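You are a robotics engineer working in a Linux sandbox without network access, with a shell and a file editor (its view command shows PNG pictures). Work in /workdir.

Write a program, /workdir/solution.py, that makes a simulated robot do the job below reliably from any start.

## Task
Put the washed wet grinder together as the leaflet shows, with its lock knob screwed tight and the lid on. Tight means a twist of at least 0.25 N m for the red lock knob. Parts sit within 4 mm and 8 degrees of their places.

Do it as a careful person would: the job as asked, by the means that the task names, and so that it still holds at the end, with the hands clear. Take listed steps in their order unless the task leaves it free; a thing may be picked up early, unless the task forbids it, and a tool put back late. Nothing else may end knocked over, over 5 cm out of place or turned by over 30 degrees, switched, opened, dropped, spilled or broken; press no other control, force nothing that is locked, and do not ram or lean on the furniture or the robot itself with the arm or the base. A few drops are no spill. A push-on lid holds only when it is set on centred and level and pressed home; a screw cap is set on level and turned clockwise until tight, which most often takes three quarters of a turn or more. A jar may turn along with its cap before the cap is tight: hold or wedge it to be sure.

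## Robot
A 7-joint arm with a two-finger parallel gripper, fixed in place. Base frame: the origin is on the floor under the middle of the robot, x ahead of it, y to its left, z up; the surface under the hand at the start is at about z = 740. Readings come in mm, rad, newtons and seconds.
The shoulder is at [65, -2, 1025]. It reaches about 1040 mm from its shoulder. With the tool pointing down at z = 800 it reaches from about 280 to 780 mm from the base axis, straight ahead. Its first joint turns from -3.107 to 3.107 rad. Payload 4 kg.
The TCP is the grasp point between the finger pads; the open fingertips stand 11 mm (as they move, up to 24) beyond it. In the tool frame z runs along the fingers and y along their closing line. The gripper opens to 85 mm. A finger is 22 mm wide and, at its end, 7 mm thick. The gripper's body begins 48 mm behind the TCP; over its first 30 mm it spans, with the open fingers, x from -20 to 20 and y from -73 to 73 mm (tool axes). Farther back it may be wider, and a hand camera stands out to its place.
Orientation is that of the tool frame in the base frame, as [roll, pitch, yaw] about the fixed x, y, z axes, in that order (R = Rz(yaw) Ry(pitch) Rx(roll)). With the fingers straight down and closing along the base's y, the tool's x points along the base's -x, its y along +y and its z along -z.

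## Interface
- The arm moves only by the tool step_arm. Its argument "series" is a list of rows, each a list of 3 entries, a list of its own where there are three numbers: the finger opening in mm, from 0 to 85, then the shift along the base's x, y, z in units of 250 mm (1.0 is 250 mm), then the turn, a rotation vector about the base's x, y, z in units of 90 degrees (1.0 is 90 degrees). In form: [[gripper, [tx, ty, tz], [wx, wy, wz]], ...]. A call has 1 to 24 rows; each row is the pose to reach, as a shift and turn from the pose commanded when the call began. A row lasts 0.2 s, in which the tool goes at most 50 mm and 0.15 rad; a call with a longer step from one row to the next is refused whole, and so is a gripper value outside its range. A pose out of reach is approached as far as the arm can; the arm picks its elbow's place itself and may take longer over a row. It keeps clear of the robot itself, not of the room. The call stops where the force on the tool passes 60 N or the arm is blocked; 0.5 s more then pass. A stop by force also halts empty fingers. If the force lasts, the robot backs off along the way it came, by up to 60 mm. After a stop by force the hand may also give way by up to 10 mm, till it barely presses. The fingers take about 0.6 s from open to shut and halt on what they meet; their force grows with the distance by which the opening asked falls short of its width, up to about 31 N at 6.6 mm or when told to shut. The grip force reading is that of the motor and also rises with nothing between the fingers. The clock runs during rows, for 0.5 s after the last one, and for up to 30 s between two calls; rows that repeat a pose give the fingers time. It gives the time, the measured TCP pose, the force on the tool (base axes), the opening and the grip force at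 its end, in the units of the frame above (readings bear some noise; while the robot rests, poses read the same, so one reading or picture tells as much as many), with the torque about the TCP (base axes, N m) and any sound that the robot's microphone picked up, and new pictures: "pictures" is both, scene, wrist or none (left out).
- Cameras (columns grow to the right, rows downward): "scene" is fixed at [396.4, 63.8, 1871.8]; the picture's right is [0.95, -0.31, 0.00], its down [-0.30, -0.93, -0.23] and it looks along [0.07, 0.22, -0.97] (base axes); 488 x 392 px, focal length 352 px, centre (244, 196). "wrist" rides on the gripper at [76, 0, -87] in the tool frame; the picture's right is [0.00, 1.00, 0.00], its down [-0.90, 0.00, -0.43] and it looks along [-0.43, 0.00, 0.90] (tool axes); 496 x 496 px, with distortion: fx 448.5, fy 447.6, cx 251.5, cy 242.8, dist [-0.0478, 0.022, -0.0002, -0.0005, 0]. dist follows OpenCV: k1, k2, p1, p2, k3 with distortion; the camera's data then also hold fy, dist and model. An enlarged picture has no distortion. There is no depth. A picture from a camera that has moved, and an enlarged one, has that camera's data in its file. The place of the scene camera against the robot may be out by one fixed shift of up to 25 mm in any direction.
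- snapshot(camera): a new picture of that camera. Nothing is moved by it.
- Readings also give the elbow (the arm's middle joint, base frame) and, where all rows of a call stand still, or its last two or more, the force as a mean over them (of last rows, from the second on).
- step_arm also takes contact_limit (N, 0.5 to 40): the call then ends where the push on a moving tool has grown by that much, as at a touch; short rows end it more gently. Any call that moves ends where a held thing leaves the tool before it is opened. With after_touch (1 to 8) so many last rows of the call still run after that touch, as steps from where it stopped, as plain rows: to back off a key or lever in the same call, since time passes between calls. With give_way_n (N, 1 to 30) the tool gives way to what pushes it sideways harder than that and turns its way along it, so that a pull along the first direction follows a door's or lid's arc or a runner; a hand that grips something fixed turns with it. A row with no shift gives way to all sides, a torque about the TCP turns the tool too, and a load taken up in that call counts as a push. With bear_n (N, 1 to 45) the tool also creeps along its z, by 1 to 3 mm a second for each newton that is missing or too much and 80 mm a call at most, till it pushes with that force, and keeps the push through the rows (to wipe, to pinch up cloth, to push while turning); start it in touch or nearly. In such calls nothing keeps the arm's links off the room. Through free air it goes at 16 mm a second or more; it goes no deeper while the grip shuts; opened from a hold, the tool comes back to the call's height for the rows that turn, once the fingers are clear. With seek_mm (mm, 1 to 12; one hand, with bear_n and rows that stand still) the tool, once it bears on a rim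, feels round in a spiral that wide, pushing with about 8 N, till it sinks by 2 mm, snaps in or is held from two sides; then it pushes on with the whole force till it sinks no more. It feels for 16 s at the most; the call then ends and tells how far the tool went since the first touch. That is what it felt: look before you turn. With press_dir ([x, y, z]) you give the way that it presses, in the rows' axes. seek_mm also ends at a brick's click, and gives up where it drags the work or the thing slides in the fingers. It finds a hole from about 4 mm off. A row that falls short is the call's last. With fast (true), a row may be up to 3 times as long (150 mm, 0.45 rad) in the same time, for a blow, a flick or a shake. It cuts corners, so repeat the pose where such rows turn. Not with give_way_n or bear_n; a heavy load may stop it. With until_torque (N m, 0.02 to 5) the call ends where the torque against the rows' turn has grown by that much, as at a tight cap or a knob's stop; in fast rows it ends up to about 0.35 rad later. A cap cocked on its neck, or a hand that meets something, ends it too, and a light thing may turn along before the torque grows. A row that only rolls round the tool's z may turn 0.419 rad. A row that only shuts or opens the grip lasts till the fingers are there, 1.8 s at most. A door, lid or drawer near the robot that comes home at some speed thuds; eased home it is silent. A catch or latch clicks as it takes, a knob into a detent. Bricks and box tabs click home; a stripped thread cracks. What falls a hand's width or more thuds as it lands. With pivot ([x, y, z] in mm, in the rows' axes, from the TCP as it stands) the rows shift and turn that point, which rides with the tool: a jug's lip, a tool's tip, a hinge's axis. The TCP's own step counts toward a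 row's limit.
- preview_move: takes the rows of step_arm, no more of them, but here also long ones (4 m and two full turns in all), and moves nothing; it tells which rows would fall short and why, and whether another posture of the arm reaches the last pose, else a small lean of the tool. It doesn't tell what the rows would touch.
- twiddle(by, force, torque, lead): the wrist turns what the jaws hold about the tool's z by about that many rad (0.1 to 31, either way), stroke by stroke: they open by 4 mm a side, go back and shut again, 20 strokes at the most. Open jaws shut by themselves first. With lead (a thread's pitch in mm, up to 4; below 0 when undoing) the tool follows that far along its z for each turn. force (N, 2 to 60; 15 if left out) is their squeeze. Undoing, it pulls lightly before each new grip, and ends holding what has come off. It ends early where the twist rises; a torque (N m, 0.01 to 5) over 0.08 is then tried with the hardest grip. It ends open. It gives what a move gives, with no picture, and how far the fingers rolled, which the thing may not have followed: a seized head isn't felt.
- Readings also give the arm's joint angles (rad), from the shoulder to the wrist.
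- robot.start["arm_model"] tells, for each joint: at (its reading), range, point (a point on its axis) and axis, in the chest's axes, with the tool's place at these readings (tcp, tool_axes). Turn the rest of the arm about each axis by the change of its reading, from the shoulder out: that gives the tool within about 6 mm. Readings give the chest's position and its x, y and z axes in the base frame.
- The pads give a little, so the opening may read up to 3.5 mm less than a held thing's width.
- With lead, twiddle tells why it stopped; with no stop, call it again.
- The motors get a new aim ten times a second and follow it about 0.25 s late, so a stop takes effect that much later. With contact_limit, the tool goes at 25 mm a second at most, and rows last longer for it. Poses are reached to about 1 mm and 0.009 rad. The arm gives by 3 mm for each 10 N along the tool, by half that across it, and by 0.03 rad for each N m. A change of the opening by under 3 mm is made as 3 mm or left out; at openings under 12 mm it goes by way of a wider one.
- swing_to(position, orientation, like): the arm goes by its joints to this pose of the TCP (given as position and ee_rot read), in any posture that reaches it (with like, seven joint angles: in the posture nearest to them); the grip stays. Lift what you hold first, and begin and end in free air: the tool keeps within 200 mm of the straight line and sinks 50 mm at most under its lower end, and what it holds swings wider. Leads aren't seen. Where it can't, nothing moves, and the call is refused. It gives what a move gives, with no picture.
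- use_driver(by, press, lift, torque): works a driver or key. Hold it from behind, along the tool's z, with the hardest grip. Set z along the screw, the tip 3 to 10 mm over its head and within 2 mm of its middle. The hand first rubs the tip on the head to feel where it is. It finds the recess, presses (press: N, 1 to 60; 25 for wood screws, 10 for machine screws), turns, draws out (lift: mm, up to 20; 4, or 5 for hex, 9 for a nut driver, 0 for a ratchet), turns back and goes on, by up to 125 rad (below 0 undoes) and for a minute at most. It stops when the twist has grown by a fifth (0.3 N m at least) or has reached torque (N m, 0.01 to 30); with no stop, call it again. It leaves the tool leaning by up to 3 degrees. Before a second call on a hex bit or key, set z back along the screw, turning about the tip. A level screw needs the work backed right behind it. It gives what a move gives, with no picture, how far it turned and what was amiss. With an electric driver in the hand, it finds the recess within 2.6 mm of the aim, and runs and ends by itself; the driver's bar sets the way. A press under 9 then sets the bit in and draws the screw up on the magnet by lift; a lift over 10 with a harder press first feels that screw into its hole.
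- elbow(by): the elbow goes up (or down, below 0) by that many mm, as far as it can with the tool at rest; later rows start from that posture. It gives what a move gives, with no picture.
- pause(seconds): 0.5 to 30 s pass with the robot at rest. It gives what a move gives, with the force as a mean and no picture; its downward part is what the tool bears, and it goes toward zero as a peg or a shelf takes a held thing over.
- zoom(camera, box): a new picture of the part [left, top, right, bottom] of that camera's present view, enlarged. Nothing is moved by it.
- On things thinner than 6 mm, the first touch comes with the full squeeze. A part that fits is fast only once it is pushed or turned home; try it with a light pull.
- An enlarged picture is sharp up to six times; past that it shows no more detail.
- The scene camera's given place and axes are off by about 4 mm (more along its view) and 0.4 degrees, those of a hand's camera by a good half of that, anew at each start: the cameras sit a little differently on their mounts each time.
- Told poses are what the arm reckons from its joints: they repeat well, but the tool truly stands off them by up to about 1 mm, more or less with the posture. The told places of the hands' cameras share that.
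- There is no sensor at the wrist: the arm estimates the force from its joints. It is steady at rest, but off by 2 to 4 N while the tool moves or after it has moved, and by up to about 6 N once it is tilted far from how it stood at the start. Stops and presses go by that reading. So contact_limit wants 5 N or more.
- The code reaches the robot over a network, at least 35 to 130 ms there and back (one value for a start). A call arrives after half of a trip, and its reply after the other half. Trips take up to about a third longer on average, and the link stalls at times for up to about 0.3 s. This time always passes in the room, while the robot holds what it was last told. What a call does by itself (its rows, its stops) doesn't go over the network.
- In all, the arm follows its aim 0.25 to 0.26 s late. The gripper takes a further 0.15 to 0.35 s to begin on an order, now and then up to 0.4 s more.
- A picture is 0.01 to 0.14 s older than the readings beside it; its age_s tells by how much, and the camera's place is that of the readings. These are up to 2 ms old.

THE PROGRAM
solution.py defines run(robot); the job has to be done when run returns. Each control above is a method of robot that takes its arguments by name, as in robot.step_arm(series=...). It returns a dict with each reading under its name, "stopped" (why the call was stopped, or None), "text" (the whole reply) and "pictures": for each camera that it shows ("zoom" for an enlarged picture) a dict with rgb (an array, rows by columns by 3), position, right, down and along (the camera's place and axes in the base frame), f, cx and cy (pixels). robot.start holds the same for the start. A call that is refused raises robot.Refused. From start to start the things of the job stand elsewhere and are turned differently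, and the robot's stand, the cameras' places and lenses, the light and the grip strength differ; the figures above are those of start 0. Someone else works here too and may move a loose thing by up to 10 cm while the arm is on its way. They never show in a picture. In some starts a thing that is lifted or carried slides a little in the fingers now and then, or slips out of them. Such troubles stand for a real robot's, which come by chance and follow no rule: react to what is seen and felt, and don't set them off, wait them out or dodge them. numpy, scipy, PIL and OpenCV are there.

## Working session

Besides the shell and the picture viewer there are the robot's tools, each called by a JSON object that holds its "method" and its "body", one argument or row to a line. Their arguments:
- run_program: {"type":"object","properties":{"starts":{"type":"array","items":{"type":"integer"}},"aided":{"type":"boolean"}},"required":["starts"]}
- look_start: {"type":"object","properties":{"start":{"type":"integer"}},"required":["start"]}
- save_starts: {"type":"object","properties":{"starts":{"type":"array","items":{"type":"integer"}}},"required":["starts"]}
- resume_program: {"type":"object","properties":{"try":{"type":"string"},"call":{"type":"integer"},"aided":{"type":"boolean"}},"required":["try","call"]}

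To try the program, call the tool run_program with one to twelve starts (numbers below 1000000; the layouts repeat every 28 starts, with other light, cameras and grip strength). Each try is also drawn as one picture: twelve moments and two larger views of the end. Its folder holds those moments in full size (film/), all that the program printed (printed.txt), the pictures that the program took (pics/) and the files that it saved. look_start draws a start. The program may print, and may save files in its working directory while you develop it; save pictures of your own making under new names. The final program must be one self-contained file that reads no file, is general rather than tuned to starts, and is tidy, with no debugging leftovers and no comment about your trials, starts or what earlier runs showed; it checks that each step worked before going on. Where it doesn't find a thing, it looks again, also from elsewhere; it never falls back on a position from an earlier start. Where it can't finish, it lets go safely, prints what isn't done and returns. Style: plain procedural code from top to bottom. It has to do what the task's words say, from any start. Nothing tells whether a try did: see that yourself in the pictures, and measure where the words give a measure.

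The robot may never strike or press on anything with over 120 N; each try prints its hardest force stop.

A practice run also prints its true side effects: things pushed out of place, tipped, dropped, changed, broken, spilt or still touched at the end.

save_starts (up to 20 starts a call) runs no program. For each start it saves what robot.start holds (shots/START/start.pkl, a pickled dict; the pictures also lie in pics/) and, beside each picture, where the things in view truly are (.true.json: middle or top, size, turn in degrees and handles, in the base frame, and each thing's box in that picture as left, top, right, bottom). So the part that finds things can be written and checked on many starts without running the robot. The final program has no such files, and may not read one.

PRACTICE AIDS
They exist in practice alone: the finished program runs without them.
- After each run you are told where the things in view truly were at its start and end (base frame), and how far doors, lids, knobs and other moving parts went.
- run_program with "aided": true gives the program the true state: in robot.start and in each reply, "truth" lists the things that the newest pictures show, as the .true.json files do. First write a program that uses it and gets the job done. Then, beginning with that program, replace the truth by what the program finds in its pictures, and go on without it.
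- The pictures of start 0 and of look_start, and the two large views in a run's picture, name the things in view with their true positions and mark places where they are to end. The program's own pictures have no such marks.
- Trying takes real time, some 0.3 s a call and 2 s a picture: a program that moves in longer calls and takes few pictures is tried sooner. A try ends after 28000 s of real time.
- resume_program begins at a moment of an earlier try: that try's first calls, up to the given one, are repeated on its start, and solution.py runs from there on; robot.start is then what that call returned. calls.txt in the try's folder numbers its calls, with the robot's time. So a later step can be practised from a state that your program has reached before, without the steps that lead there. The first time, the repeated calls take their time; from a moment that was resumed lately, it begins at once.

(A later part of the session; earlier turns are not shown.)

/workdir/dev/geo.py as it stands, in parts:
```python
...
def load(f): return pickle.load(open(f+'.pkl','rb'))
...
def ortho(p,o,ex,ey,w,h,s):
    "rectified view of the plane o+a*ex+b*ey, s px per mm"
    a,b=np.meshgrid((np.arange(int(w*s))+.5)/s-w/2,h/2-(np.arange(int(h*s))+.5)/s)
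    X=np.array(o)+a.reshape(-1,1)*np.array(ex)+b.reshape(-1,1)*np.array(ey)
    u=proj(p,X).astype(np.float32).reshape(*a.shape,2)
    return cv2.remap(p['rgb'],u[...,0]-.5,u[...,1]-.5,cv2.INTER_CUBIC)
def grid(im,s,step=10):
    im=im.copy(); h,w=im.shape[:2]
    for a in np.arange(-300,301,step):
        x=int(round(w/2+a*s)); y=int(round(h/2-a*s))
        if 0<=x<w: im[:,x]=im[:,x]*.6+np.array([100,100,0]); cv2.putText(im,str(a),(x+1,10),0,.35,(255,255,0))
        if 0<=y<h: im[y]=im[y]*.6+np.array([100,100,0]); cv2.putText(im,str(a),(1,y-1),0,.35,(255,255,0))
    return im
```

View /workdir/pics/a.png

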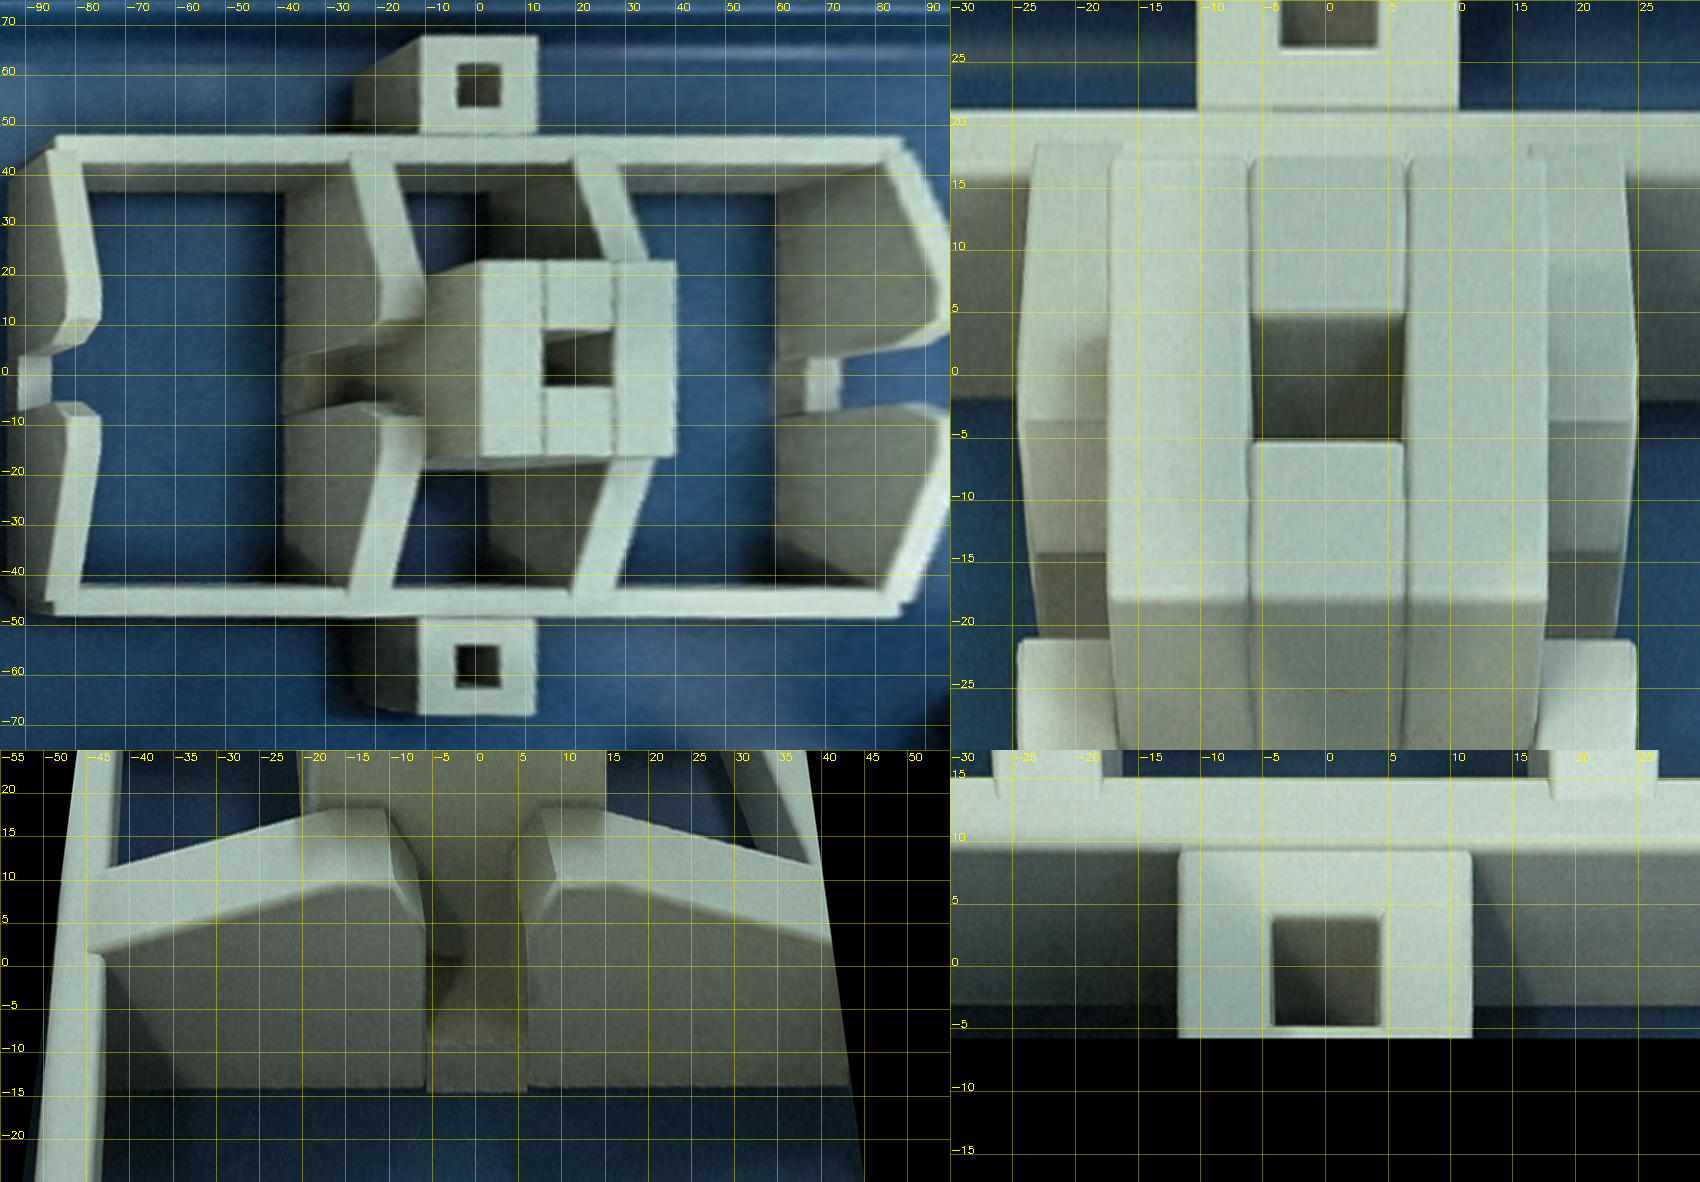

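View /workdir/pics/b.png

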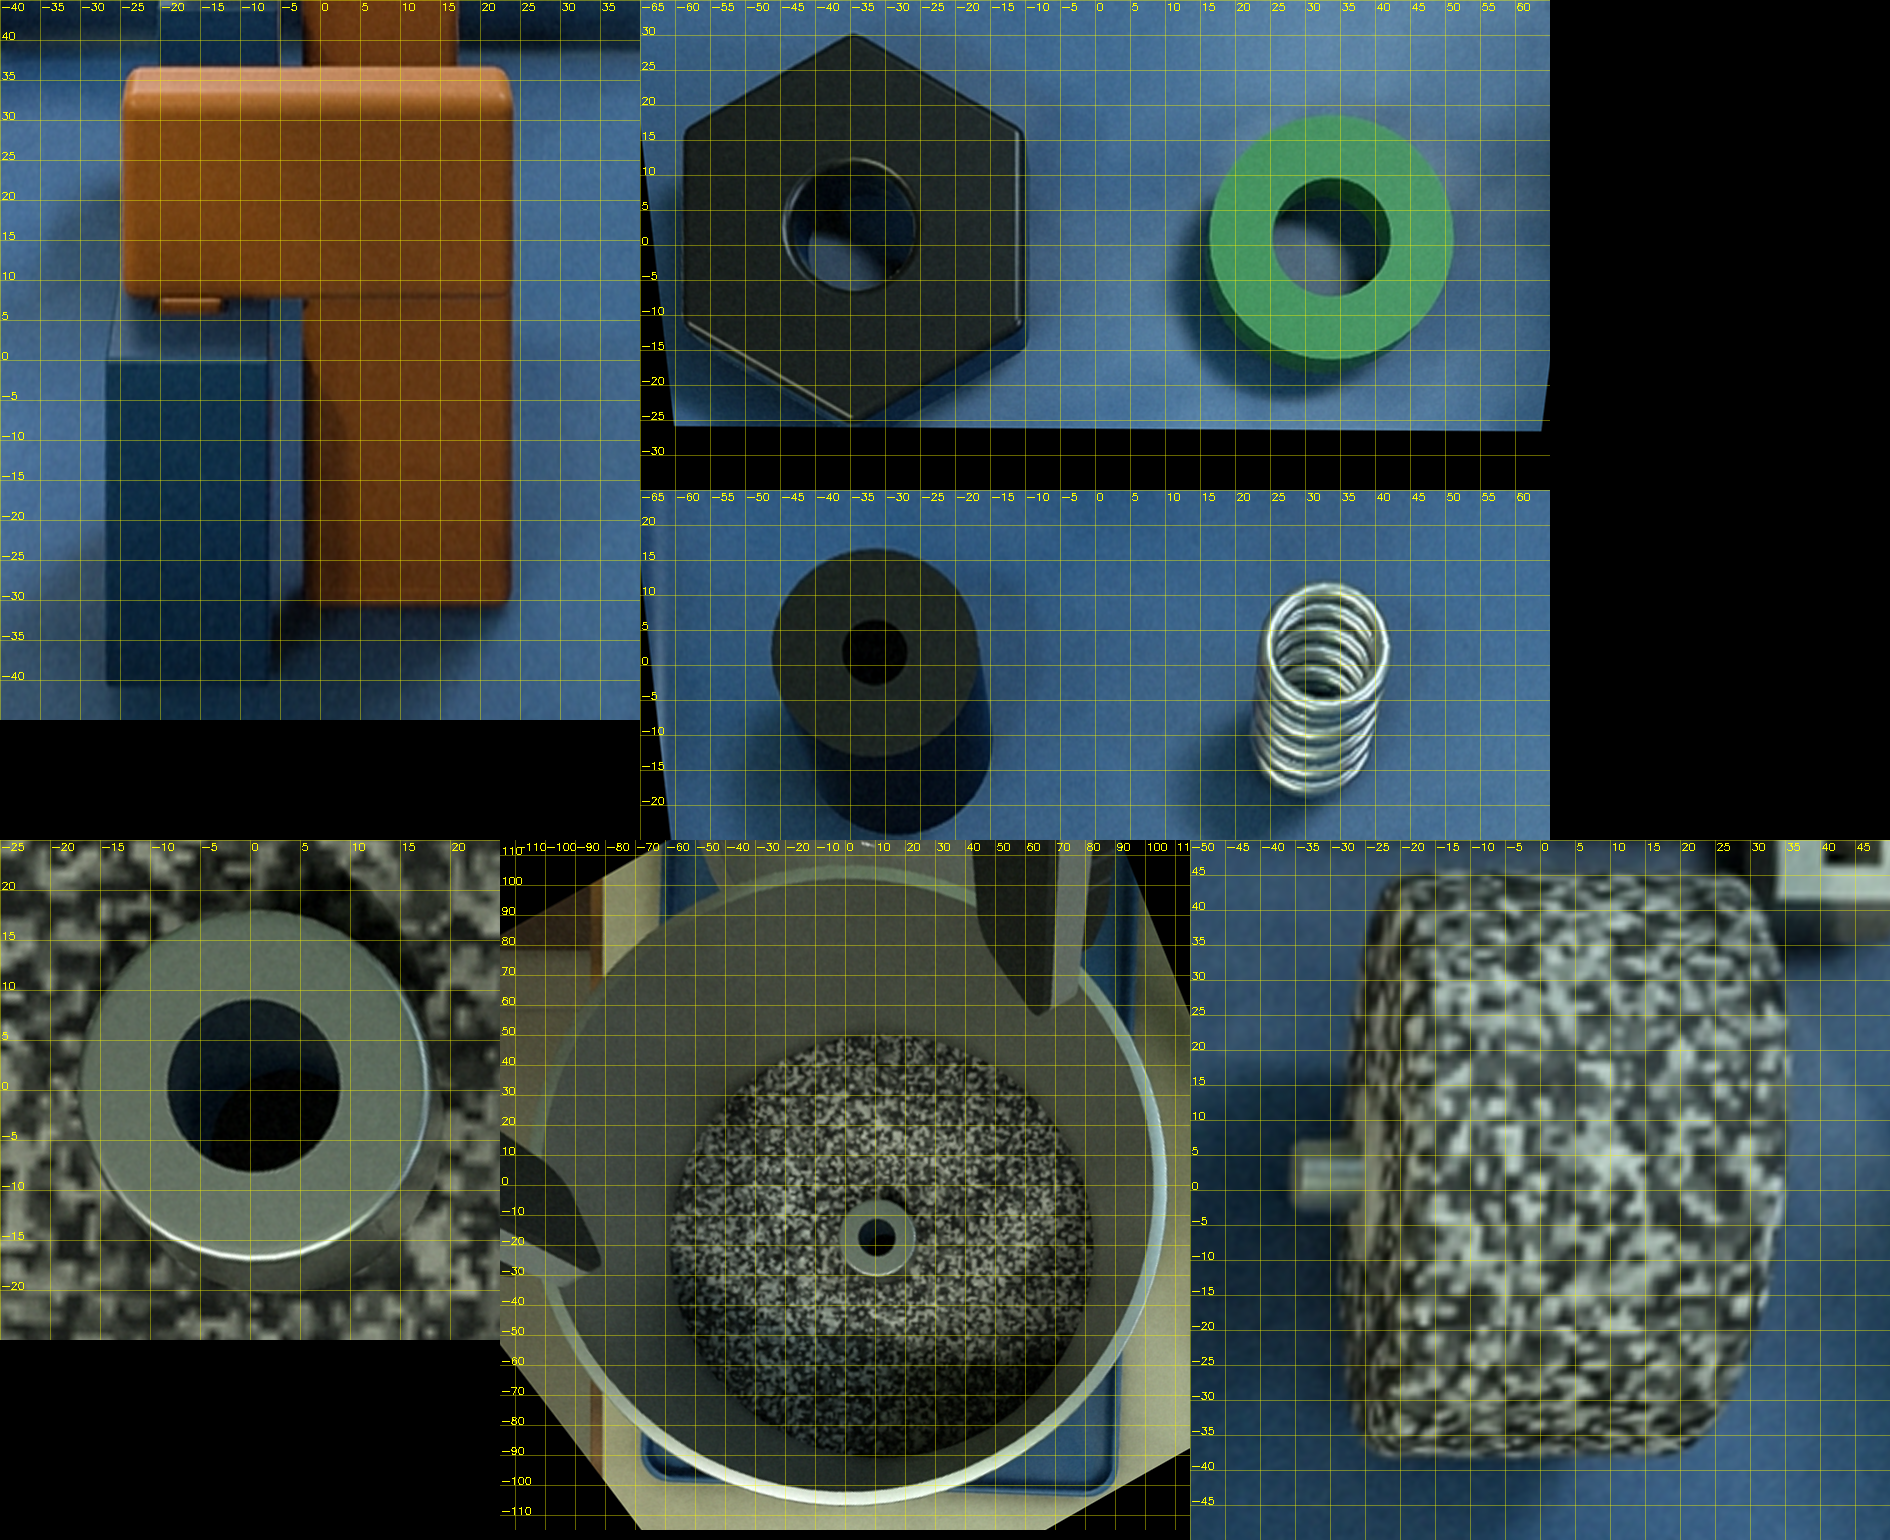

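```bash
cd /workdir; cat > dev/xlib.py <<'E'
import numpy as np, cv2, pickle
from scipy.spatial.transform import Rotation as Rot
from scipy.optimize import least_squares
np.set_printoptions(precision=2,suppress=True,linewidth=160)
S={}
def setup(robot):
    S['robot']=robot; S['r']=robot.start; S['grip']=85.0 if robot.start['grip_width']>84 else (0 if robot.start['finger_force']>10 else robot.start['grip_width'])
def pose():
    r=S['r']; return np.array(r['position'],float), Rot.from_euler('xyz',r['ee_rot']).as_matrix()
def Rz(d): return Rot.from_euler('z',d,degrees=True).as_matrix()
def Ry(d): return Rot.from_euler('y',d,degrees=True).as_matrix()
def Rx(d): return Rot.from_euler('x',d,degrees=True).as_matrix()
DOWN=np.diag([1.,-1.,-1.])
def hand(yaw,lean=0): return Rz(yaw)@Ry(-lean)@DOWN
def wrap(a,m=360): return (a+m/2)%m-m/2
def az(p): return np.degrees(np.arctan2(p[1],p[0]-60))
def split(R):
    ax=np.cross([0,0,-1],R[:,2]); s=np.linalg.norm(ax)
    t=ax/max(s,1e-9)*np.arctan2(s,-R[2,2])
    x=Rot.from_rotvec(-t).apply(R[:,0])
    return t,np.degrees(np.arctan2(x[1],x[0]))
def move(p,R=None,grip=None,step=40,ang=0.12,**kw):
    rb=S['robot']
    if grip is not None: S['grip']=grip
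    p0,R0=pose()
    if R is None: R=R0
    p=np.array(p,float)
    t0,y0=split(R0); t1,y1=split(R)
    dy=wrap(y1-az(p))-wrap(y0-az(p0))+wrap(az(p)-az(p0))
    n=int(max(1,np.ceil(np.linalg.norm(p-p0)/step),np.ceil((abs(np.radians(dy))+np.linalg.norm(t1-t0))/ang)))
    P=[(p0+(p-p0)*s,Rot.from_rotvec(t0+(t1-t0)*s).as_matrix()@hand(y0+dy*s)) for s in np.arange(1,n+1)/n]
    for k in range(0,n,24):
        p0,R0=pose()
        rows=[[float(S['grip']),list((a-p0)/250),list(Rot.from_matrix(b@R0.T).as_rotvec()/(np.pi/2))] for a,b in P[k:k+24]]
        S['r']=rb.step_arm(series=rows,**kw)
        if S['r']['stopped']: print('STOP',S['r']['stopped']); break
    return S['r']
def by(d,**kw): return move(pose()[0]+d,**kw)
def swing(p,R):
    like=[np.radians(az(p)),0.5,0,1.4,0,1.2,np.radians(wrap(split(R)[1]-az(p)))]
    S['r']=S['robot'].swing_to(position=[float(x) for x in p],orientation=[float(x) for x in Rot.from_matrix(R).as_euler('xyz')],like=[float(x) for x in like])
def grip(w,n=1):
    S['grip']=w
    S['r']=S['robot'].step_arm(series=[[float(w),[0,0,0],[0,0,0]]]*n); return S['r']
def show(tag=''):
    r=S['r']; print(tag,r['t'],r['position'],r['ee_rot'],'F',r['wrist_force'],'M',r['moment'],'g',r['grip_width'],r['finger_force'],r['stopped'],'J',np.round(r['joint angles'],1),[l for l in r['text'].split('\n') if l.split(':')[0] not in ('t','position','ee_rot','wrist_force','moment','grip_width','finger_force','joint angles','elbow','chest position','chest axes') and not l.startswith('joints allow')])
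CAMP=np.array([76,0,-87.]); CAMA=np.array([-0.4309,0,0.9024])
def look_at(pt,yaw,lean,dist):
    R=hand(yaw,lean)
    return move(np.array(pt)-R@(CAMA*dist+CAMP),R)
def save(name,p):
    cv2.imwrite(name+'.png',p['rgb'][...,::-1]); pickle.dump(p,open(name+'.pkl','wb'))
def snap(name,cam='wrist'):
    r=S['robot'].snapshot(camera=cam); p=r['pictures'][cam]; S['truth']=r.get('truth'); save(name,p); return p
def zoom(name,box,cam='wrist'):
    p=S['robot'].zoom(camera=cam,box=[int(b) for b in box])['pictures']['zoom']; save(name,p); return p
def zoomc(name,k):
    h=248/k; return zoom(name,[251-h,243-h,251+h,243+h])
def zscene(name,X,rad):
    if 'sc' not in S: S['sc']=S['robot'].snapshot(camera='scene')['pictures']['scene']
    p=S['sc']; d=np.array(X)-p['position']; z=d@p['along']
    u,v,h=p['cx']+p['f']*(d@p['right'])/z,p['cy']+p['f']*(d@p['down'])/z,p['f']*rad/z
    return zoom(name,[max(0,u-h),max(0,v-h),min(488,u+h),min(392,v+h)],'scene')
def truth(*names):
    for cam in ('scene','wrist'):
        t=S['robot'].snapshot(camera=cam).get('truth')
        t=t['things'] if isinstance(t,dict) else t
        for x in t:
            if any(n in x['name'] for n in names): print('  TRUE',cam,{k:v for k,v in x.items() if k not in('box',)})
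E
cat > dev/e2.py <<'E'
def run(robot):
    setup(robot)
    swing([450,100,1100],hand(10)); show()
    R=np.array([[0,0,1],[1,0,0],[0,1,0.]])
    move([640,60,1200],hand(5,60)); 
    p=np.array([640,60,1200.])
    S['r']=robot.swing_to(position=list(p),orientation=list(Rot.from_matrix(R).as_euler('xyz'))); show()
    zscene('hxz',p+[-70,20,0],130)
    R2=np.array([[0,0,1],[0,-1,0],[1,0,0.]])
    S['r']=robot.swing_to(position=list(p),orientation=list(Rot.from_matrix(R2).as_euler('xyz'))); show()
    R2=np.array([[0,0,1],[0,1,0],[-1,0,0.]])
    S['r']=robot.swing_to(position=list(p),orientation=list(Rot.from_matrix(R2).as_euler('xyz'))); show()
    zscene('hyz85',p+[-60,0,0],110); grip(50,3); show(); zscene('hyz50',p+[-60,0,0],110);grip(10,3); zscene('hyz10',p+[-60,0,0],110)
    snap('f10')
    grip(40,3)
    swing([450,100,1100],hand(10)); show()
    c=np.array([548,413,869.]); a=az(c); u=Rz(a)@[1,0,0]
    g=c-105*u
    move(g+[0,0,60],hand(a+90)); show()
    move(g+[0,0,-10]); show(); snap('dg0'); grip(0,4); show('shut'); snap('dg1')
    by([0,0,30],step=5); show('lift'); snap('dg2'); truth('drum')
    by([0,0,100],step=10); show('lift'); snap('dg3'); truth('drum')
    S['r']=robot.pause(seconds=5); show(); truth('drum')
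    zscene('dg4',c+[0,0,70],160)
E
cat dev/xlib.py dev/e2.py > solution.py
```

```text
(no output)
```

{"method": "run_program", "body": {
  "starts": [3],
  "aided": true
}}

```text
start 3: the program ran to its end; ended at 61 s after 32 calls; force stops 0; side effects: grinder drum is still touched; picture: runs/006_start3/film.png
truly, at the start (base frame, mm): grinder base middle [648.0, 27.0, 859.0], turned -86.0 degrees; black drive coupling middle [485.0, -265.0, 751.0], turned -90.0 degrees; grinder drum middle [548.0, 413.0, 806.0], turned -92.0 degrees; green washer middle [485.0, -335.0, 749.0], turned -90.0 degrees; roller cradle middle [790.0, -335.0, 761.0], turned -90.0 degrees; black sleeve middle [570.0, -260.0, 754.0], turned -90.0 degrees; coil spring middle [570.0, -325.0, 755.0], turned -90.0 degrees; brass collar middle [600.0, -475.0, 748.0], turned -90.0 degrees; clear drum lid middle [792.0, 404.0, 783.0], turned -92.0 degrees; roller stone middle [671.0, -280.0, 784.0], turned -90.0 degrees; orange wiper middle [506.0, -400.0, 777.0], turned -90.0 degrees; roller stone middle [671.0, -400.0, 784.0], turned -90.0 degrees; orange wiper middle [506.0, -470.0, 777.0], turned -90.0 degrees; red lock knob middle [710.0, -473.0, 756.0], turned -90.0 degrees
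truly, at the end (base frame, mm): grinder base middle [648.0, 27.0, 859.0], turned -86.0 degrees; black drive coupling middle [485.0, -265.0, 751.0], turned -90.0 degrees; grinder drum middle [527.0, 397.0, 895.0], turned -88.0 degrees; green washer middle [485.0, -335.0, 749.0], turned -90.0 degrees; roller cradle middle [790.0, -335.0, 761.0], turned -90.0 degrees; black sleeve middle [570.0, -260.0, 754.0], turned -90.0 degrees; coil spring middle [570.0, -325.0, 755.0], turned -90.0 degrees; brass collar middle [600.0, -475.0, 748.0], turned -90.0 degrees; clear drum lid middle [792.0, 404.0, 783.0], turned -92.0 degrees; roller stone middle [671.0, -280.0, 784.0], turned -90.0 degrees; orange wiper middle [506.0, -400.0, 777.0], turned -90.0 degrees; roller stone middle [671.0, -400.0, 784.0], turned -90.0 degrees; orange wiper middle [506.0, -470.0, 777.0], turned -90.0 degrees; red lock knob middle [710.0, -473.0, 756.0], turned -90.0 degrees; blue tray middle [670.0, 408.0, 746.0], turned -92.0 degrees
05, -0.06] g 4.4 33.4 None J [ 0.4  0.8 -0.4  1.4  0.4  1.   1.3] ['mean force: [-0.12, -0.63, -0.28]']
lift 51.8 [467.4, 343.5, 886.8] [-3.124, 0.0, 2.269] F [1.5, -1.4, -15.2] M [-0.63, 1.02, 0.11] g 7.5 35.6 None J [ 0.4  0.7 -0.5  1.4  0.3  1.1  1.3] []
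  TRUE scene {'name': 'grinder drum', 'centre': [541.0, 409.0, 820.0], 'size': [214.0, 214.0, 125.0], 'yaw': -90.0, 'tilt': 8, 'foot_top_z': [738.0, 902.0]}
  TRUE scene {'name': 'clear drum lid', 'centre': [792.0, 404.0, 783.0], 'size': [217.0, 217.0, 78.0], 'yaw': -92.0, 'tilt': 0, 'foot_top_z': [744.0, 822.0]}
  TRUE wrist {'name': 'grinder drum', 'centre': [540.0, 410.0, 820.0], 'size': [214.0, 214.0, 125.0], 'yaw': -91.0, 'tilt': 7, 'foot_top_z': [738.0, 902.0]}
  TRUE wrist {'name': 'clear drum lid', 'centre': [792.0, 404.0, 783.0], 'size': [217.0, 217.0, 78.0], 'yaw': -92.0, 'tilt': 0, 'foot_top_z': [744.0, 822.0]}
lift 55.2 [468.3, 344.8, 988.8] [-3.136, 0.0, 2.269] F [0.5, -1.5, -17.1] M [-0.65, 0.91, 0.14] g 15.6 35.5 None J [ 0.4  0.6 -0.5  1.2  0.3  1.4  1.4] []
  TRUE scene {'name': 'grinder drum', 'centre': [527.0, 398.0, 895.0], 'size': [214.0, 214.0, 125.0], 'yaw': -88.0, 'tilt': 23, 'foot_top_z': [778.0, 1012.0]}
  TRUE scene {'name': 'clear drum lid', 'centre': [792.0, 404.0, 783.0], 'size': [217.0, 217.0, 78.0], 'yaw': -92.0, 'tilt': 0, 'foot_top_z': [744.0, 822.0]}
  TRUE wrist {'name': 'grinder drum', 'centre': [527.0, 397.0, 895.0], 'size': [214.0, 214.0, 125.0], 'yaw': -88.0, 'tilt': 23, 'foot_top_z': [778.0, 1012.0]}
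  TRUE wrist {'name': 'clear drum lid', 'centre': [792.0, 404.0, 783.0], 'size': [217.0, 217.0, 78.0], 'yaw': -92.0, 'tilt': 0, 'foot_top_z': [744.0, 822.0]}
 60.9 [468.5, 344.7, 988.8] [-3.136, -0.002, 2.269] F [0.6, -1.5, -17.3] M [-0.62, 0.91, 0.13] g 15.6 35.5 None J [ 0.4  0.6 -0.5  1.2  0.3  1.4  1.4] ['mean force: [0.65, -1.56, -17.24]']
  TRUE scene {'name': 'grinder drum', 'centre': [527.0, 397.0, 895.0], 'size': [214.0, 214.0, 125.0], 'yaw': -88.0, 'tilt': 23, 'foot_top_z': [778.0, 1012.0]}
  TRUE scene {'name': 'clear drum lid', 'centre': [792.0, 404.0, 783.0], 'size': [217.0, 217.0, 78.0], 'yaw': -92.0, 'tilt': 0, 'foot_top_z': [744.0, 822.0]}
  TRUE wrist {'name': 'grinder drum', 'centre': [527.0, 397.0, 895.0], 'size': [214.0, 214.0, 125.0], 'yaw': -88.0, 'tilt': 23, 'foot_top_z': [778.0, 1012.0]}
  TRUE wrist {'name': 'clear drum lid', 'centre': [792.0, 404.0, 783.0], 'size': [217.0, 217.0, 78.0], 'yaw': -92.0, 'tilt': 0, 'foot_top_z': [744.0, 822.0]}
```

```bash
cd /workdir/dev; cut -c1-220 ../runs/006_start3/printed.txt | head -12; cat >> geo.py <<'E'
def hs(*a):
    h=max(i.shape[0] for i in a); return np.hstack([cv2.copyMakeBorder(i,0,h-i.shape[0],0,0,0) for i in a])
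def vs(*a):
    h=max(i.shape[1] for i in a); return np.vstack([cv2.copyMakeBorder(i,0,0,0,h-i.shape[1],0) for i in a])
def out(n,im): cv2.imwrite('/workdir/pics/'+n+'.png',im[...,::-1])
def bright(im,g=0.6): return ((im/255.)**g*255).astype(np.uint8)
E
cat > m3.py <<'E'
from geo import *
d='../runs/006_start3/'
L=lambda n: load(d+n)
p=[640,60,1200]
im=[grid(bright(ortho(L(n),np.array(p)+[-50,0,0],[0,1,0],[-1,0,0],220,200,2.6)),2.6) for n in ('hxz','hyz85','hyz50')]
out('a',vs(hs(*im),hs(L('dg1')['rgb'],L('dg3')['rgb'],L('dg4')['rgb'])))
E
python3 m3.py
```

```text
 7.9 [449.9, 99.8, 1100.1] [-3.136, 0.002, 0.176] F [1.4, 0.0, -0.3] M [0.05, 0.22, 0.2] g 85.3 0.1 None J [ 0.2  0.2 -0.1  1.4  0.   1.5 -0.1] []
 16.2 [639.5, 60.0, 1199.9] [1.573, 0.002, 1.573] F [1.2, -1.7, -1.2] M [-0.17, -0.2, 0.32] g 85.3 0.1 None J [ 0.7  0.2  0.5  2.3 -0.2 -0.9  1.6] []
<frozen runpy>:88: UserWarning: Gimbal lock detected. Setting third angle to zero since it is not possible to uniquely determine all angles.
 20.7 [640.0, 60.2, 1200.5] [2.11, -1.571, 1.035] F [1.4, -1.7, -1.8] M [-0.12, -0.18, 0.37] g 85.3 0.1 None J [-0.3  0.2 -0.5  2.2 -0.3 -0.9  0.3] []
 28.5 [640.3, 59.7, 1200.0] [1.96, 1.571, 1.962] F [0.7, -2.6, -0.4] M [-0.13, -0.08, 0.48] g 85.3 0.1 None J [-2.1 -0.3 -2.   2.2  0.1 -0.8  2.8] []
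 30.1 [640.2, 59.8, 1200.0] [1.957, 1.571, 1.96] F [0.7, -2.6, -0.4] M [-0.13, -0.06, 0.48] g 50.4 0.1 None J [-2.1 -0.3 -2.   2.2  0.1 -0.8  2.8] ['mean force: [0.69, -2.62, -0.41]']
 42.2 [450.0, 100.4, 1100.3] [-3.142, -0.002, 0.18] F [0.7, -1.1, -0.5] M [0.13, 0.11, 0.21] g 40.3 0.1 None J [ 0.2  0.2 -0.1  1.4  0.   1.5 -0.1] []
 46.4 [467.6, 345.3, 928.8] [-3.136, 0.002, 2.267] F [0.6, -0.6, 0.1] M [0.03, 0.26, 0.19] g 40.3 0.1 None J [ 0.4  0.7 -0.5  1.3  0.3  1.2  1.3] []
 47.3 [468.5, 344.7, 859.4] [-3.138, 0.002, 2.263] F [0.2, -0.7, 0.1] M [-0.01, 0.09, 0.24] g 40.3 0.0 None J [ 0.4  0.8 -0.4  1.4  0.4  1.   1.3] []
shut 49.7 [467.8, 344.1, 858.6] [-3.136, 0.002, 2.257] F [-1.0, -1.3, -0.5] M [-0.1, 0.05, -0.06] g 4.4 33.4 None J [ 0.4  0.8 -0.4  1.4  0.4  1.   1.3] ['mean force: [-0.12, -0.63, -0.28]']
lift 51.8 [467.4, 343.5, 886.8] [-3.124, 0.0, 2.269] F [1.5, -1.4, -15.2] M [-0.63, 1.02, 0.11] g 7.5 35.6 None J [ 0.4  0.7 -0.5  1.4  0.3  1.1  1.3] []
  TRUE scene {'name': 'grinder drum', 'centre': [541.0, 409.0, 820.0], 'size': [214.0, 214.0, 125.0], 'yaw': -90.0, 'tilt': 8, 'foot_top_z': [738.0, 902.0]}
```

View /workdir/pics/a.png

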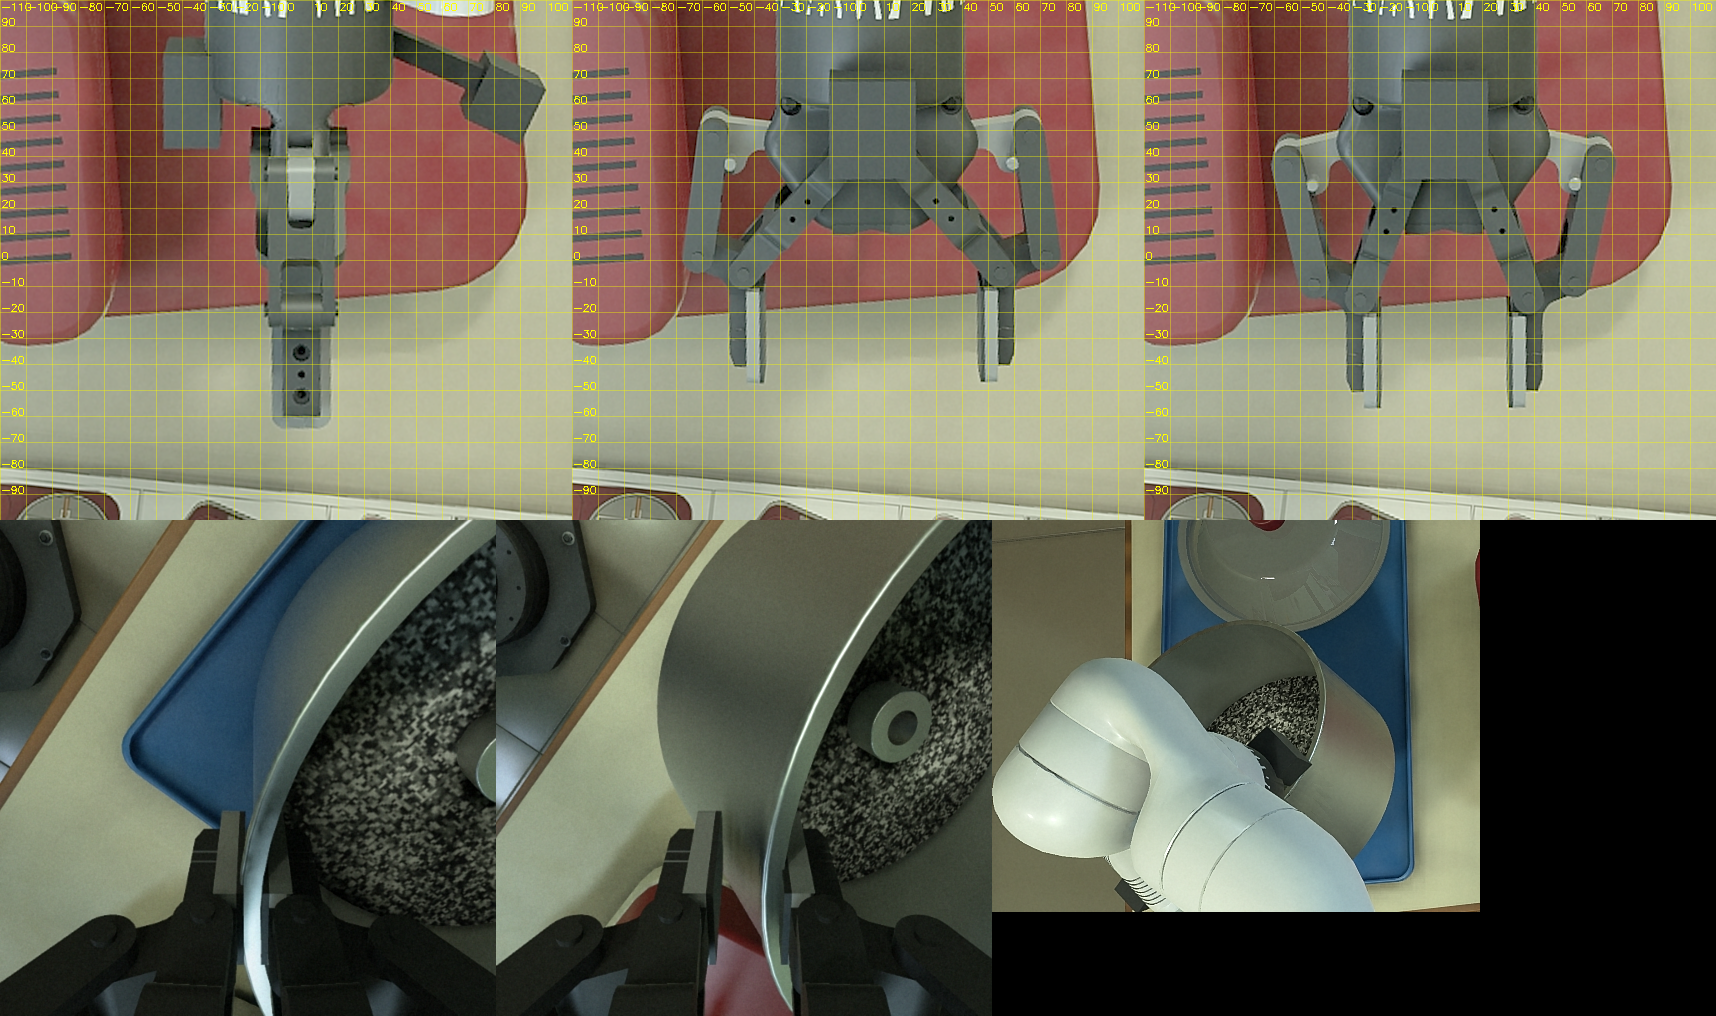

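```bash
cd /workdir; cat > dev/e3.py <<'E'
def down(d,lim=6,step=1.5):
    p0=pose()[0]
    r=move(p0+[0,0,-d],step=step,contact_limit=lim); show('down'); return r
def run(robot):
    setup(robot)
    swing([450,100,1100],hand(10)); show()
    move([470,220,900],hand(25)); zoom('fl',[0,290,150,440]); zoom('fr',[346,290,496,440]); snap('f85')
    grip(20,3); show(); zoom('f20',[150,270,350,470])
    for w,lean in [(85,0),(35,0),(35,20),(0,0)]:
        move([470,220,785],hand(25,lean),grip=w); grip(w,3); down(40,5,1); 
        S['r']=robot.pause(seconds=1); show('touch %d %d'%(w,lean)); by([0,0,30])
    move([470,220,1000],grip=50)
    H=np.array([548,413,789.]); a=az(H)
    R=hand(a,19)
    g=H-R@[7,0,10]
    move(g+[0,0,150],R); snap('h0'); zoomc('h0z',3)
    move(g+[0,0,50],R); snap('h1');zoomc('h1z',2)
    down(50,6,3); snap('h2')
    grip(0,4); show('shut'); snap('h3')
    by([0,0,30],step=5); show('lift'); truth('grinder drum')
    by([0,0,200],step=15); show('lift'); snap('h4'); truth('grinder drum')
    S['r']=robot.pause(seconds=20); show(); truth('grinder drum')
    move([600,200,1080],hand(20,19),step=20,ang=.06); show();truth('grinder drum')
    move([640,100,1150],hand(20,65),step=10,ang=.04); show();truth('grinder drum')
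    move([640,100,1150],hand(20,110),step=10,ang=.04); show();truth('grinder drum')
    zscene('under',[680,100,1150],140)
E
cat dev/xlib.py dev/e3.py > solution.py
cat > dev/cams.py <<'E'
import pickle, numpy as np
from scipy.spatial.transform import Rotation as Rot
np.set_printoptions(precision=3,suppress=True,linewidth=160)
for s in range(8):
    d=pickle.load(open(f'/workdir/shots/{s}/start.pkl','rb')); p=d['pictures']['wrist']
    R=Rot.from_euler('xyz',d['ee_rot']).as_matrix()
    print(s,R.T@(p['position']-d['position']),R.T@p['along'],p['f'],p['fy'],p['cx'],p['cy'],p['dist'],d['grip_width'])
E
python3 dev/cams.py
```

```text
0 [ 75.1    -0.434 -87.6  ] [-0.431 -0.001  0.902] 448.5 447.6 251.5 242.8 [-0.048  0.022 -0.    -0.001  0.   ] 85.1
1 [ 74.925  -0.509 -87.549] [-0.432  0.002  0.902] 448.5 447.6 251.5 242.8 [-0.048  0.022 -0.    -0.001  0.   ] 85.3
2 [ 75.424  -0.372 -87.751] [-0.429  0.001  0.903] 448.5 447.6 251.5 242.8 [-0.048  0.022 -0.    -0.001  0.   ] 85.0
3 [ 75.1    -0.216 -87.8  ] [-0.431  0.     0.902] 448.5 447.6 251.5 242.8 [-0.048  0.022 -0.    -0.001  0.   ] 85.3
4 [ 75.     -0.496 -87.6  ] [-0.43   0.     0.903] 448.5 447.6 251.5 242.8 [-0.048  0.022 -0.    -0.001  0.   ] 85.0
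5 [ 75.001  -0.345 -87.5  ] [-0.429 -0.002  0.903] 448.5 447.6 251.5 242.8 [-0.048  0.022 -0.    -0.001  0.   ] 85.2
6 [ 74.8    -0.422 -87.7  ] [-0.432  0.001  0.902] 448.5 447.6 251.5 242.8 [-0.048  0.022 -0.    -0.001  0.   ] 85.2
7 [ 75.201  -0.332 -87.4  ] [-0.431  0.002  0.903] 448.5 447.6 251.5 242.8 [-0.048  0.022 -0.    -0.001  0.   ] 85.1
```

{"method": "run_program", "body": {
  "starts": [3],
  "aided": true
}}

```text
start 3: the program ran to its end; ended at 108 s after 60 calls; force stops 0; side effects: grinder drum is still touched; picture: runs/007_start3/film.png
truly, at the start (base frame, mm): grinder base middle [648.0, 27.0, 859.0], turned -86.0 degrees; black drive coupling middle [485.0, -265.0, 751.0], turned -90.0 degrees; grinder drum middle [548.0, 413.0, 806.0], turned -92.0 degrees; green washer middle [485.0, -335.0, 749.0], turned -90.0 degrees; roller cradle middle [790.0, -335.0, 761.0], turned -90.0 degrees; black sleeve middle [570.0, -260.0, 754.0], turned -90.0 degrees; coil spring middle [570.0, -325.0, 755.0], turned -90.0 degrees; brass collar middle [600.0, -475.0, 748.0], turned -90.0 degrees; clear drum lid middle [792.0, 404.0, 783.0], turned -92.0 degrees; roller stone middle [671.0, -280.0, 784.0], turned -90.0 degrees; orange wiper middle [506.0, -400.0, 777.0], turned -90.0 degrees; roller stone middle [671.0, -400.0, 784.0], turned -90.0 degrees; orange wiper middle [506.0, -470.0, 777.0], turned -90.0 degrees; red lock knob middle [710.0, -473.0, 756.0], turned -90.0 degrees
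truly, at the end (base frame, mm): grinder base middle [648.0, 27.0, 859.0], turned -86.0 degrees; black drive coupling middle [485.0, -265.0, 751.0], turned -90.0 degrees; grinder drum middle [633.0, 96.0, 1161.0], turned -79.0 degrees; green washer middle [485.0, -335.0, 749.0], turned -90.0 degrees; roller cradle middle [790.0, -335.0, 761.0], turned -90.0 degrees; black sleeve middle [570.0, -260.0, 754.0], turned -90.0 degrees; coil spring middle [570.0, -325.0, 755.0], turned -90.0 degrees; brass collar middle [600.0, -475.0, 748.0], turned -90.0 degrees; clear drum lid middle [792.0, 404.0, 783.0], turned -92.0 degrees; roller stone middle [671.0, -280.0, 784.0], turned -90.0 degrees; orange wiper middle [506.0, -400.0, 777.0], turned -90.0 degrees; roller stone middle [671.0, -400.0, 784.0], turned -90.0 degrees; orange wiper middle [506.0, -470.0, 777.0], turned -90.0 degrees; red lock knob middle [710.0, -473.0, 756.0], turned -90.0 degrees
e': [214.0, 214.0, 125.0], 'yaw': -92.0, 'tilt': 1, 'foot_top_z': [772.0, 901.0]}
lift 73.3 [540.1, 406.5, 1025.8] [-3.138, -0.323, 0.702] F [0.1, -1.0, -16.2] M [-0.04, 0.19, 0.16] g 35.6 35.9 None J [ 0.6  0.6 -0.2  1.2  0.1  1.1 -0.1] []
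  TRUE scene {'name': 'grinder drum', 'centre': [548.0, 413.0, 1036.0], 'size': [214.0, 214.0, 125.0], 'yaw': -92.0, 'tilt': 1, 'foot_top_z': [972.0, 1100.0]}
  TRUE wrist {'name': 'grinder drum', 'centre': [548.0, 413.0, 1036.0], 'size': [214.0, 214.0, 125.0], 'yaw': -92.0, 'tilt': 1, 'foot_top_z': [972.0, 1100.0]}
 94.0 [540.4, 406.0, 1026.8] [-3.138, -0.323, 0.702] F [0.2, -1.0, -15.9] M [-0.13, 0.29, 0.17] g 35.6 36.5 None J [ 0.6  0.6 -0.2  1.2  0.1  1.1 -0.1] ['mean force: [0.24, -0.85, -15.92]']
  TRUE scene {'name': 'grinder drum', 'centre': [548.0, 412.0, 1036.0], 'size': [214.0, 214.0, 125.0], 'yaw': -92.0, 'tilt': 1, 'foot_top_z': [972.0, 1101.0]}
  TRUE wrist {'name': 'grinder drum', 'centre': [548.0, 412.0, 1036.0], 'size': [214.0, 214.0, 125.0], 'yaw': -92.0, 'tilt': 1, 'foot_top_z': [972.0, 1101.0]}
 97.1 [599.4, 200.2, 1080.9] [3.136, -0.333, 0.353] F [-1.1, 0.3, -15.9] M [-0.21, 0.24, 0.17] g 35.6 35.7 None J [ 0.3  0.4 -0.1  1.3  0.1  1.1 -0. ] []
  TRUE scene {'name': 'grinder drum', 'centre': [609.0, 203.0, 1091.0], 'size': [214.0, 214.0, 125.0], 'yaw': -113.0, 'tilt': 1, 'foot_top_z': [1025.0, 1156.0]}
  TRUE wrist {'name': 'grinder drum', 'centre': [609.0, 203.0, 1091.0], 'size': [214.0, 214.0, 125.0], 'yaw': -113.0, 'tilt': 1, 'foot_top_z': [1025.0, 1157.0]}
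 102.9 [641.4, 100.7, 1148.4] [-3.133, -1.138, 0.347] F [-0.2, -1.6, -16.0] M [-0.21, 0.58, 0.35] g 34.1 35.7 None J [-1.   0.4 -1.4  2.  -1.1 -0.2  1.5] []
  TRUE scene {'name': 'grinder drum', 'centre': [644.0, 101.0, 1161.0], 'size': [214.0, 214.0, 125.0], 'yaw': -117.0, 'tilt': 39, 'foot_top_z': [1019.0, 1303.0]}
  TRUE wrist {'name': 'grinder drum', 'centre': [644.0, 101.0, 1161.0], 'size': [214.0, 214.0, 125.0], 'yaw': -117.0, 'tilt': 39, 'foot_top_z': [1019.0, 1303.0]}
 108.3 [638.7, 98.5, 1151.0] [-0.017, -1.223, -2.777] F [0.9, -2.4, -16.9] M [-0.61, 0.44, 0.54] g 34.1 36.0 None J [-0.8  1.4 -1.5  2.3  0.4 -1.2  1.3] []
  TRUE scene {'name': 'grinder drum', 'centre': [632.0, 96.0, 1161.0], 'size': [214.0, 214.0, 125.0], 'yaw': -79.0, 'tilt': 83, 'foot_top_z': [1006.0, 1317.0]}
  TRUE wrist {'name': 'grinder drum', 'centre': [632.0, 96.0, 1162.0], 'size': [214.0, 214.0, 125.0], 'yaw': -79.0, 'tilt': 83, 'foot_top_z': [1006.0, 1317.0]}
```

```bash
cd /workdir/dev; grep -v TRUE ../runs/007_start3/printed.txt | cut -c1-200 | head -14; cat > m3.py <<'E'
from geo import *
d='../runs/007_start3/'
L=lambda n: load(d+n)['rgb']
out('a',vs(hs(bright(L('fl')),bright(L('fr')),bright(L('f20')),L('under')),hs(L('h0'),L('h1z'),L('h3'),L('h4'))))
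E
python3 m3.py
```

```text
 7.9 [449.8, 100.1, 1100.3] [-3.14, 0.0, 0.175] F [1.3, 0.0, -0.5] M [0.09, 0.13, 0.11] g 85.3 0.1 None J [ 0.2  0.2 -0.   1.4  0.   1.5 -0.1] []
 11.5 [469.8, 220.2, 900.1] [3.136, 0.002, 0.436] F [0.2, -0.7, 1.0] M [0.06, 0.03, 0.13] g 20.0 0.1 None J [ 0.4  0.5 -0.1  1.7  0.1  1.  -0.1] ['mean force: [0.22, -0.65, 1.03]']
STOP stopped in row 13: the force on the tool changed by as much as was asked; the commanded pose now lies on the row's line, as far along as the tool got
down 22.9 [470.0, 219.3, 750.8] [-3.136, 0.0, 0.436] F [0.5, -0.7, 2.4] M [0.1, 0.19, 0.22] g 85.3 0.1 stopped in row 13: the force on the tool changed by as much as was asked; the commanded pose now 
touch 85 0 24.4 [470.1, 219.2, 750.9] [-3.136, 0.0, 0.436] F [0.7, -0.9, 2.1] M [0.1, 0.19, 0.21] g 85.3 0.0 None J [ 0.4  0.8 -0.1  1.8  0.1  0.6 -0.1] ['mean force: [0.68, -0.87, 2.15]']
STOP stopped in row 24: the force on the tool changed by as much as was asked; the commanded pose now lies on the row's line, as far along as the tool got
down 33.4 [470.2, 220.3, 762.9] [3.141, 0.002, 0.438] F [0.0, -1.6, 1.3] M [0.14, -0.02, 0.16] g 35.6 0.0 stopped in row 24: the force on the tool changed by as much as was asked; the commanded pose n
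touch 35 0 34.9 [470.3, 220.4, 762.9] [3.141, 0.002, 0.438] F [0.0, -1.6, 1.2] M [0.12, -0.03, 0.16] g 35.6 0.0 None J [ 0.4  0.8 -0.1  1.8  0.1  0.6 -0.1] ['mean force: [0.01, -1.7, 1.27]']
STOP stopped in row 24: the force on the tool changed by as much as was asked; the commanded pose now lies on the row's line, as far along as the tool got
down 43.5 [469.4, 220.2, 765.2] [3.142, -0.347, 0.433] F [-0.3, 0.4, 0.4] M [-0.17, -0.04, 0.2] g 35.6 0.0 stopped in row 24: the force on the tool changed by as much as was asked; the commanded pose 
touch 35 20 45.0 [469.4, 220.2, 765.2] [3.142, -0.347, 0.433] F [-0.4, 0.3, 0.2] M [-0.14, -0.04, 0.22] g 35.6 0.0 None J [ 0.5  0.7  0.   2.2  0.1 -0.  -0.2] ['mean force: [-0.32, 0.35, 0.33]']
STOP stopped in row 24: the force on the tool changed by as much as was asked; the commanded pose now lies on the row's line, as far along as the tool got
down 53.5 [468.8, 220.1, 763.7] [3.14, 0.0, 0.435] F [0.5, -2.3, 2.3] M [0.28, 0.06, 0.2] g 0.0 28.6 stopped in row 24: the force on the tool changed by as much as was asked; the commanded pose now li
touch 0 0 55.0 [469.0, 220.2, 763.7] [3.14, 0.0, 0.435] F [0.7, -2.0, 1.9] M [0.28, 0.07, 0.21] g 0.0 28.5 None J [ 0.4  0.8 -0.1  1.8  0.1  0.6 -0.2] ['mean force: [0.61, -2.09, 1.93]']
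```

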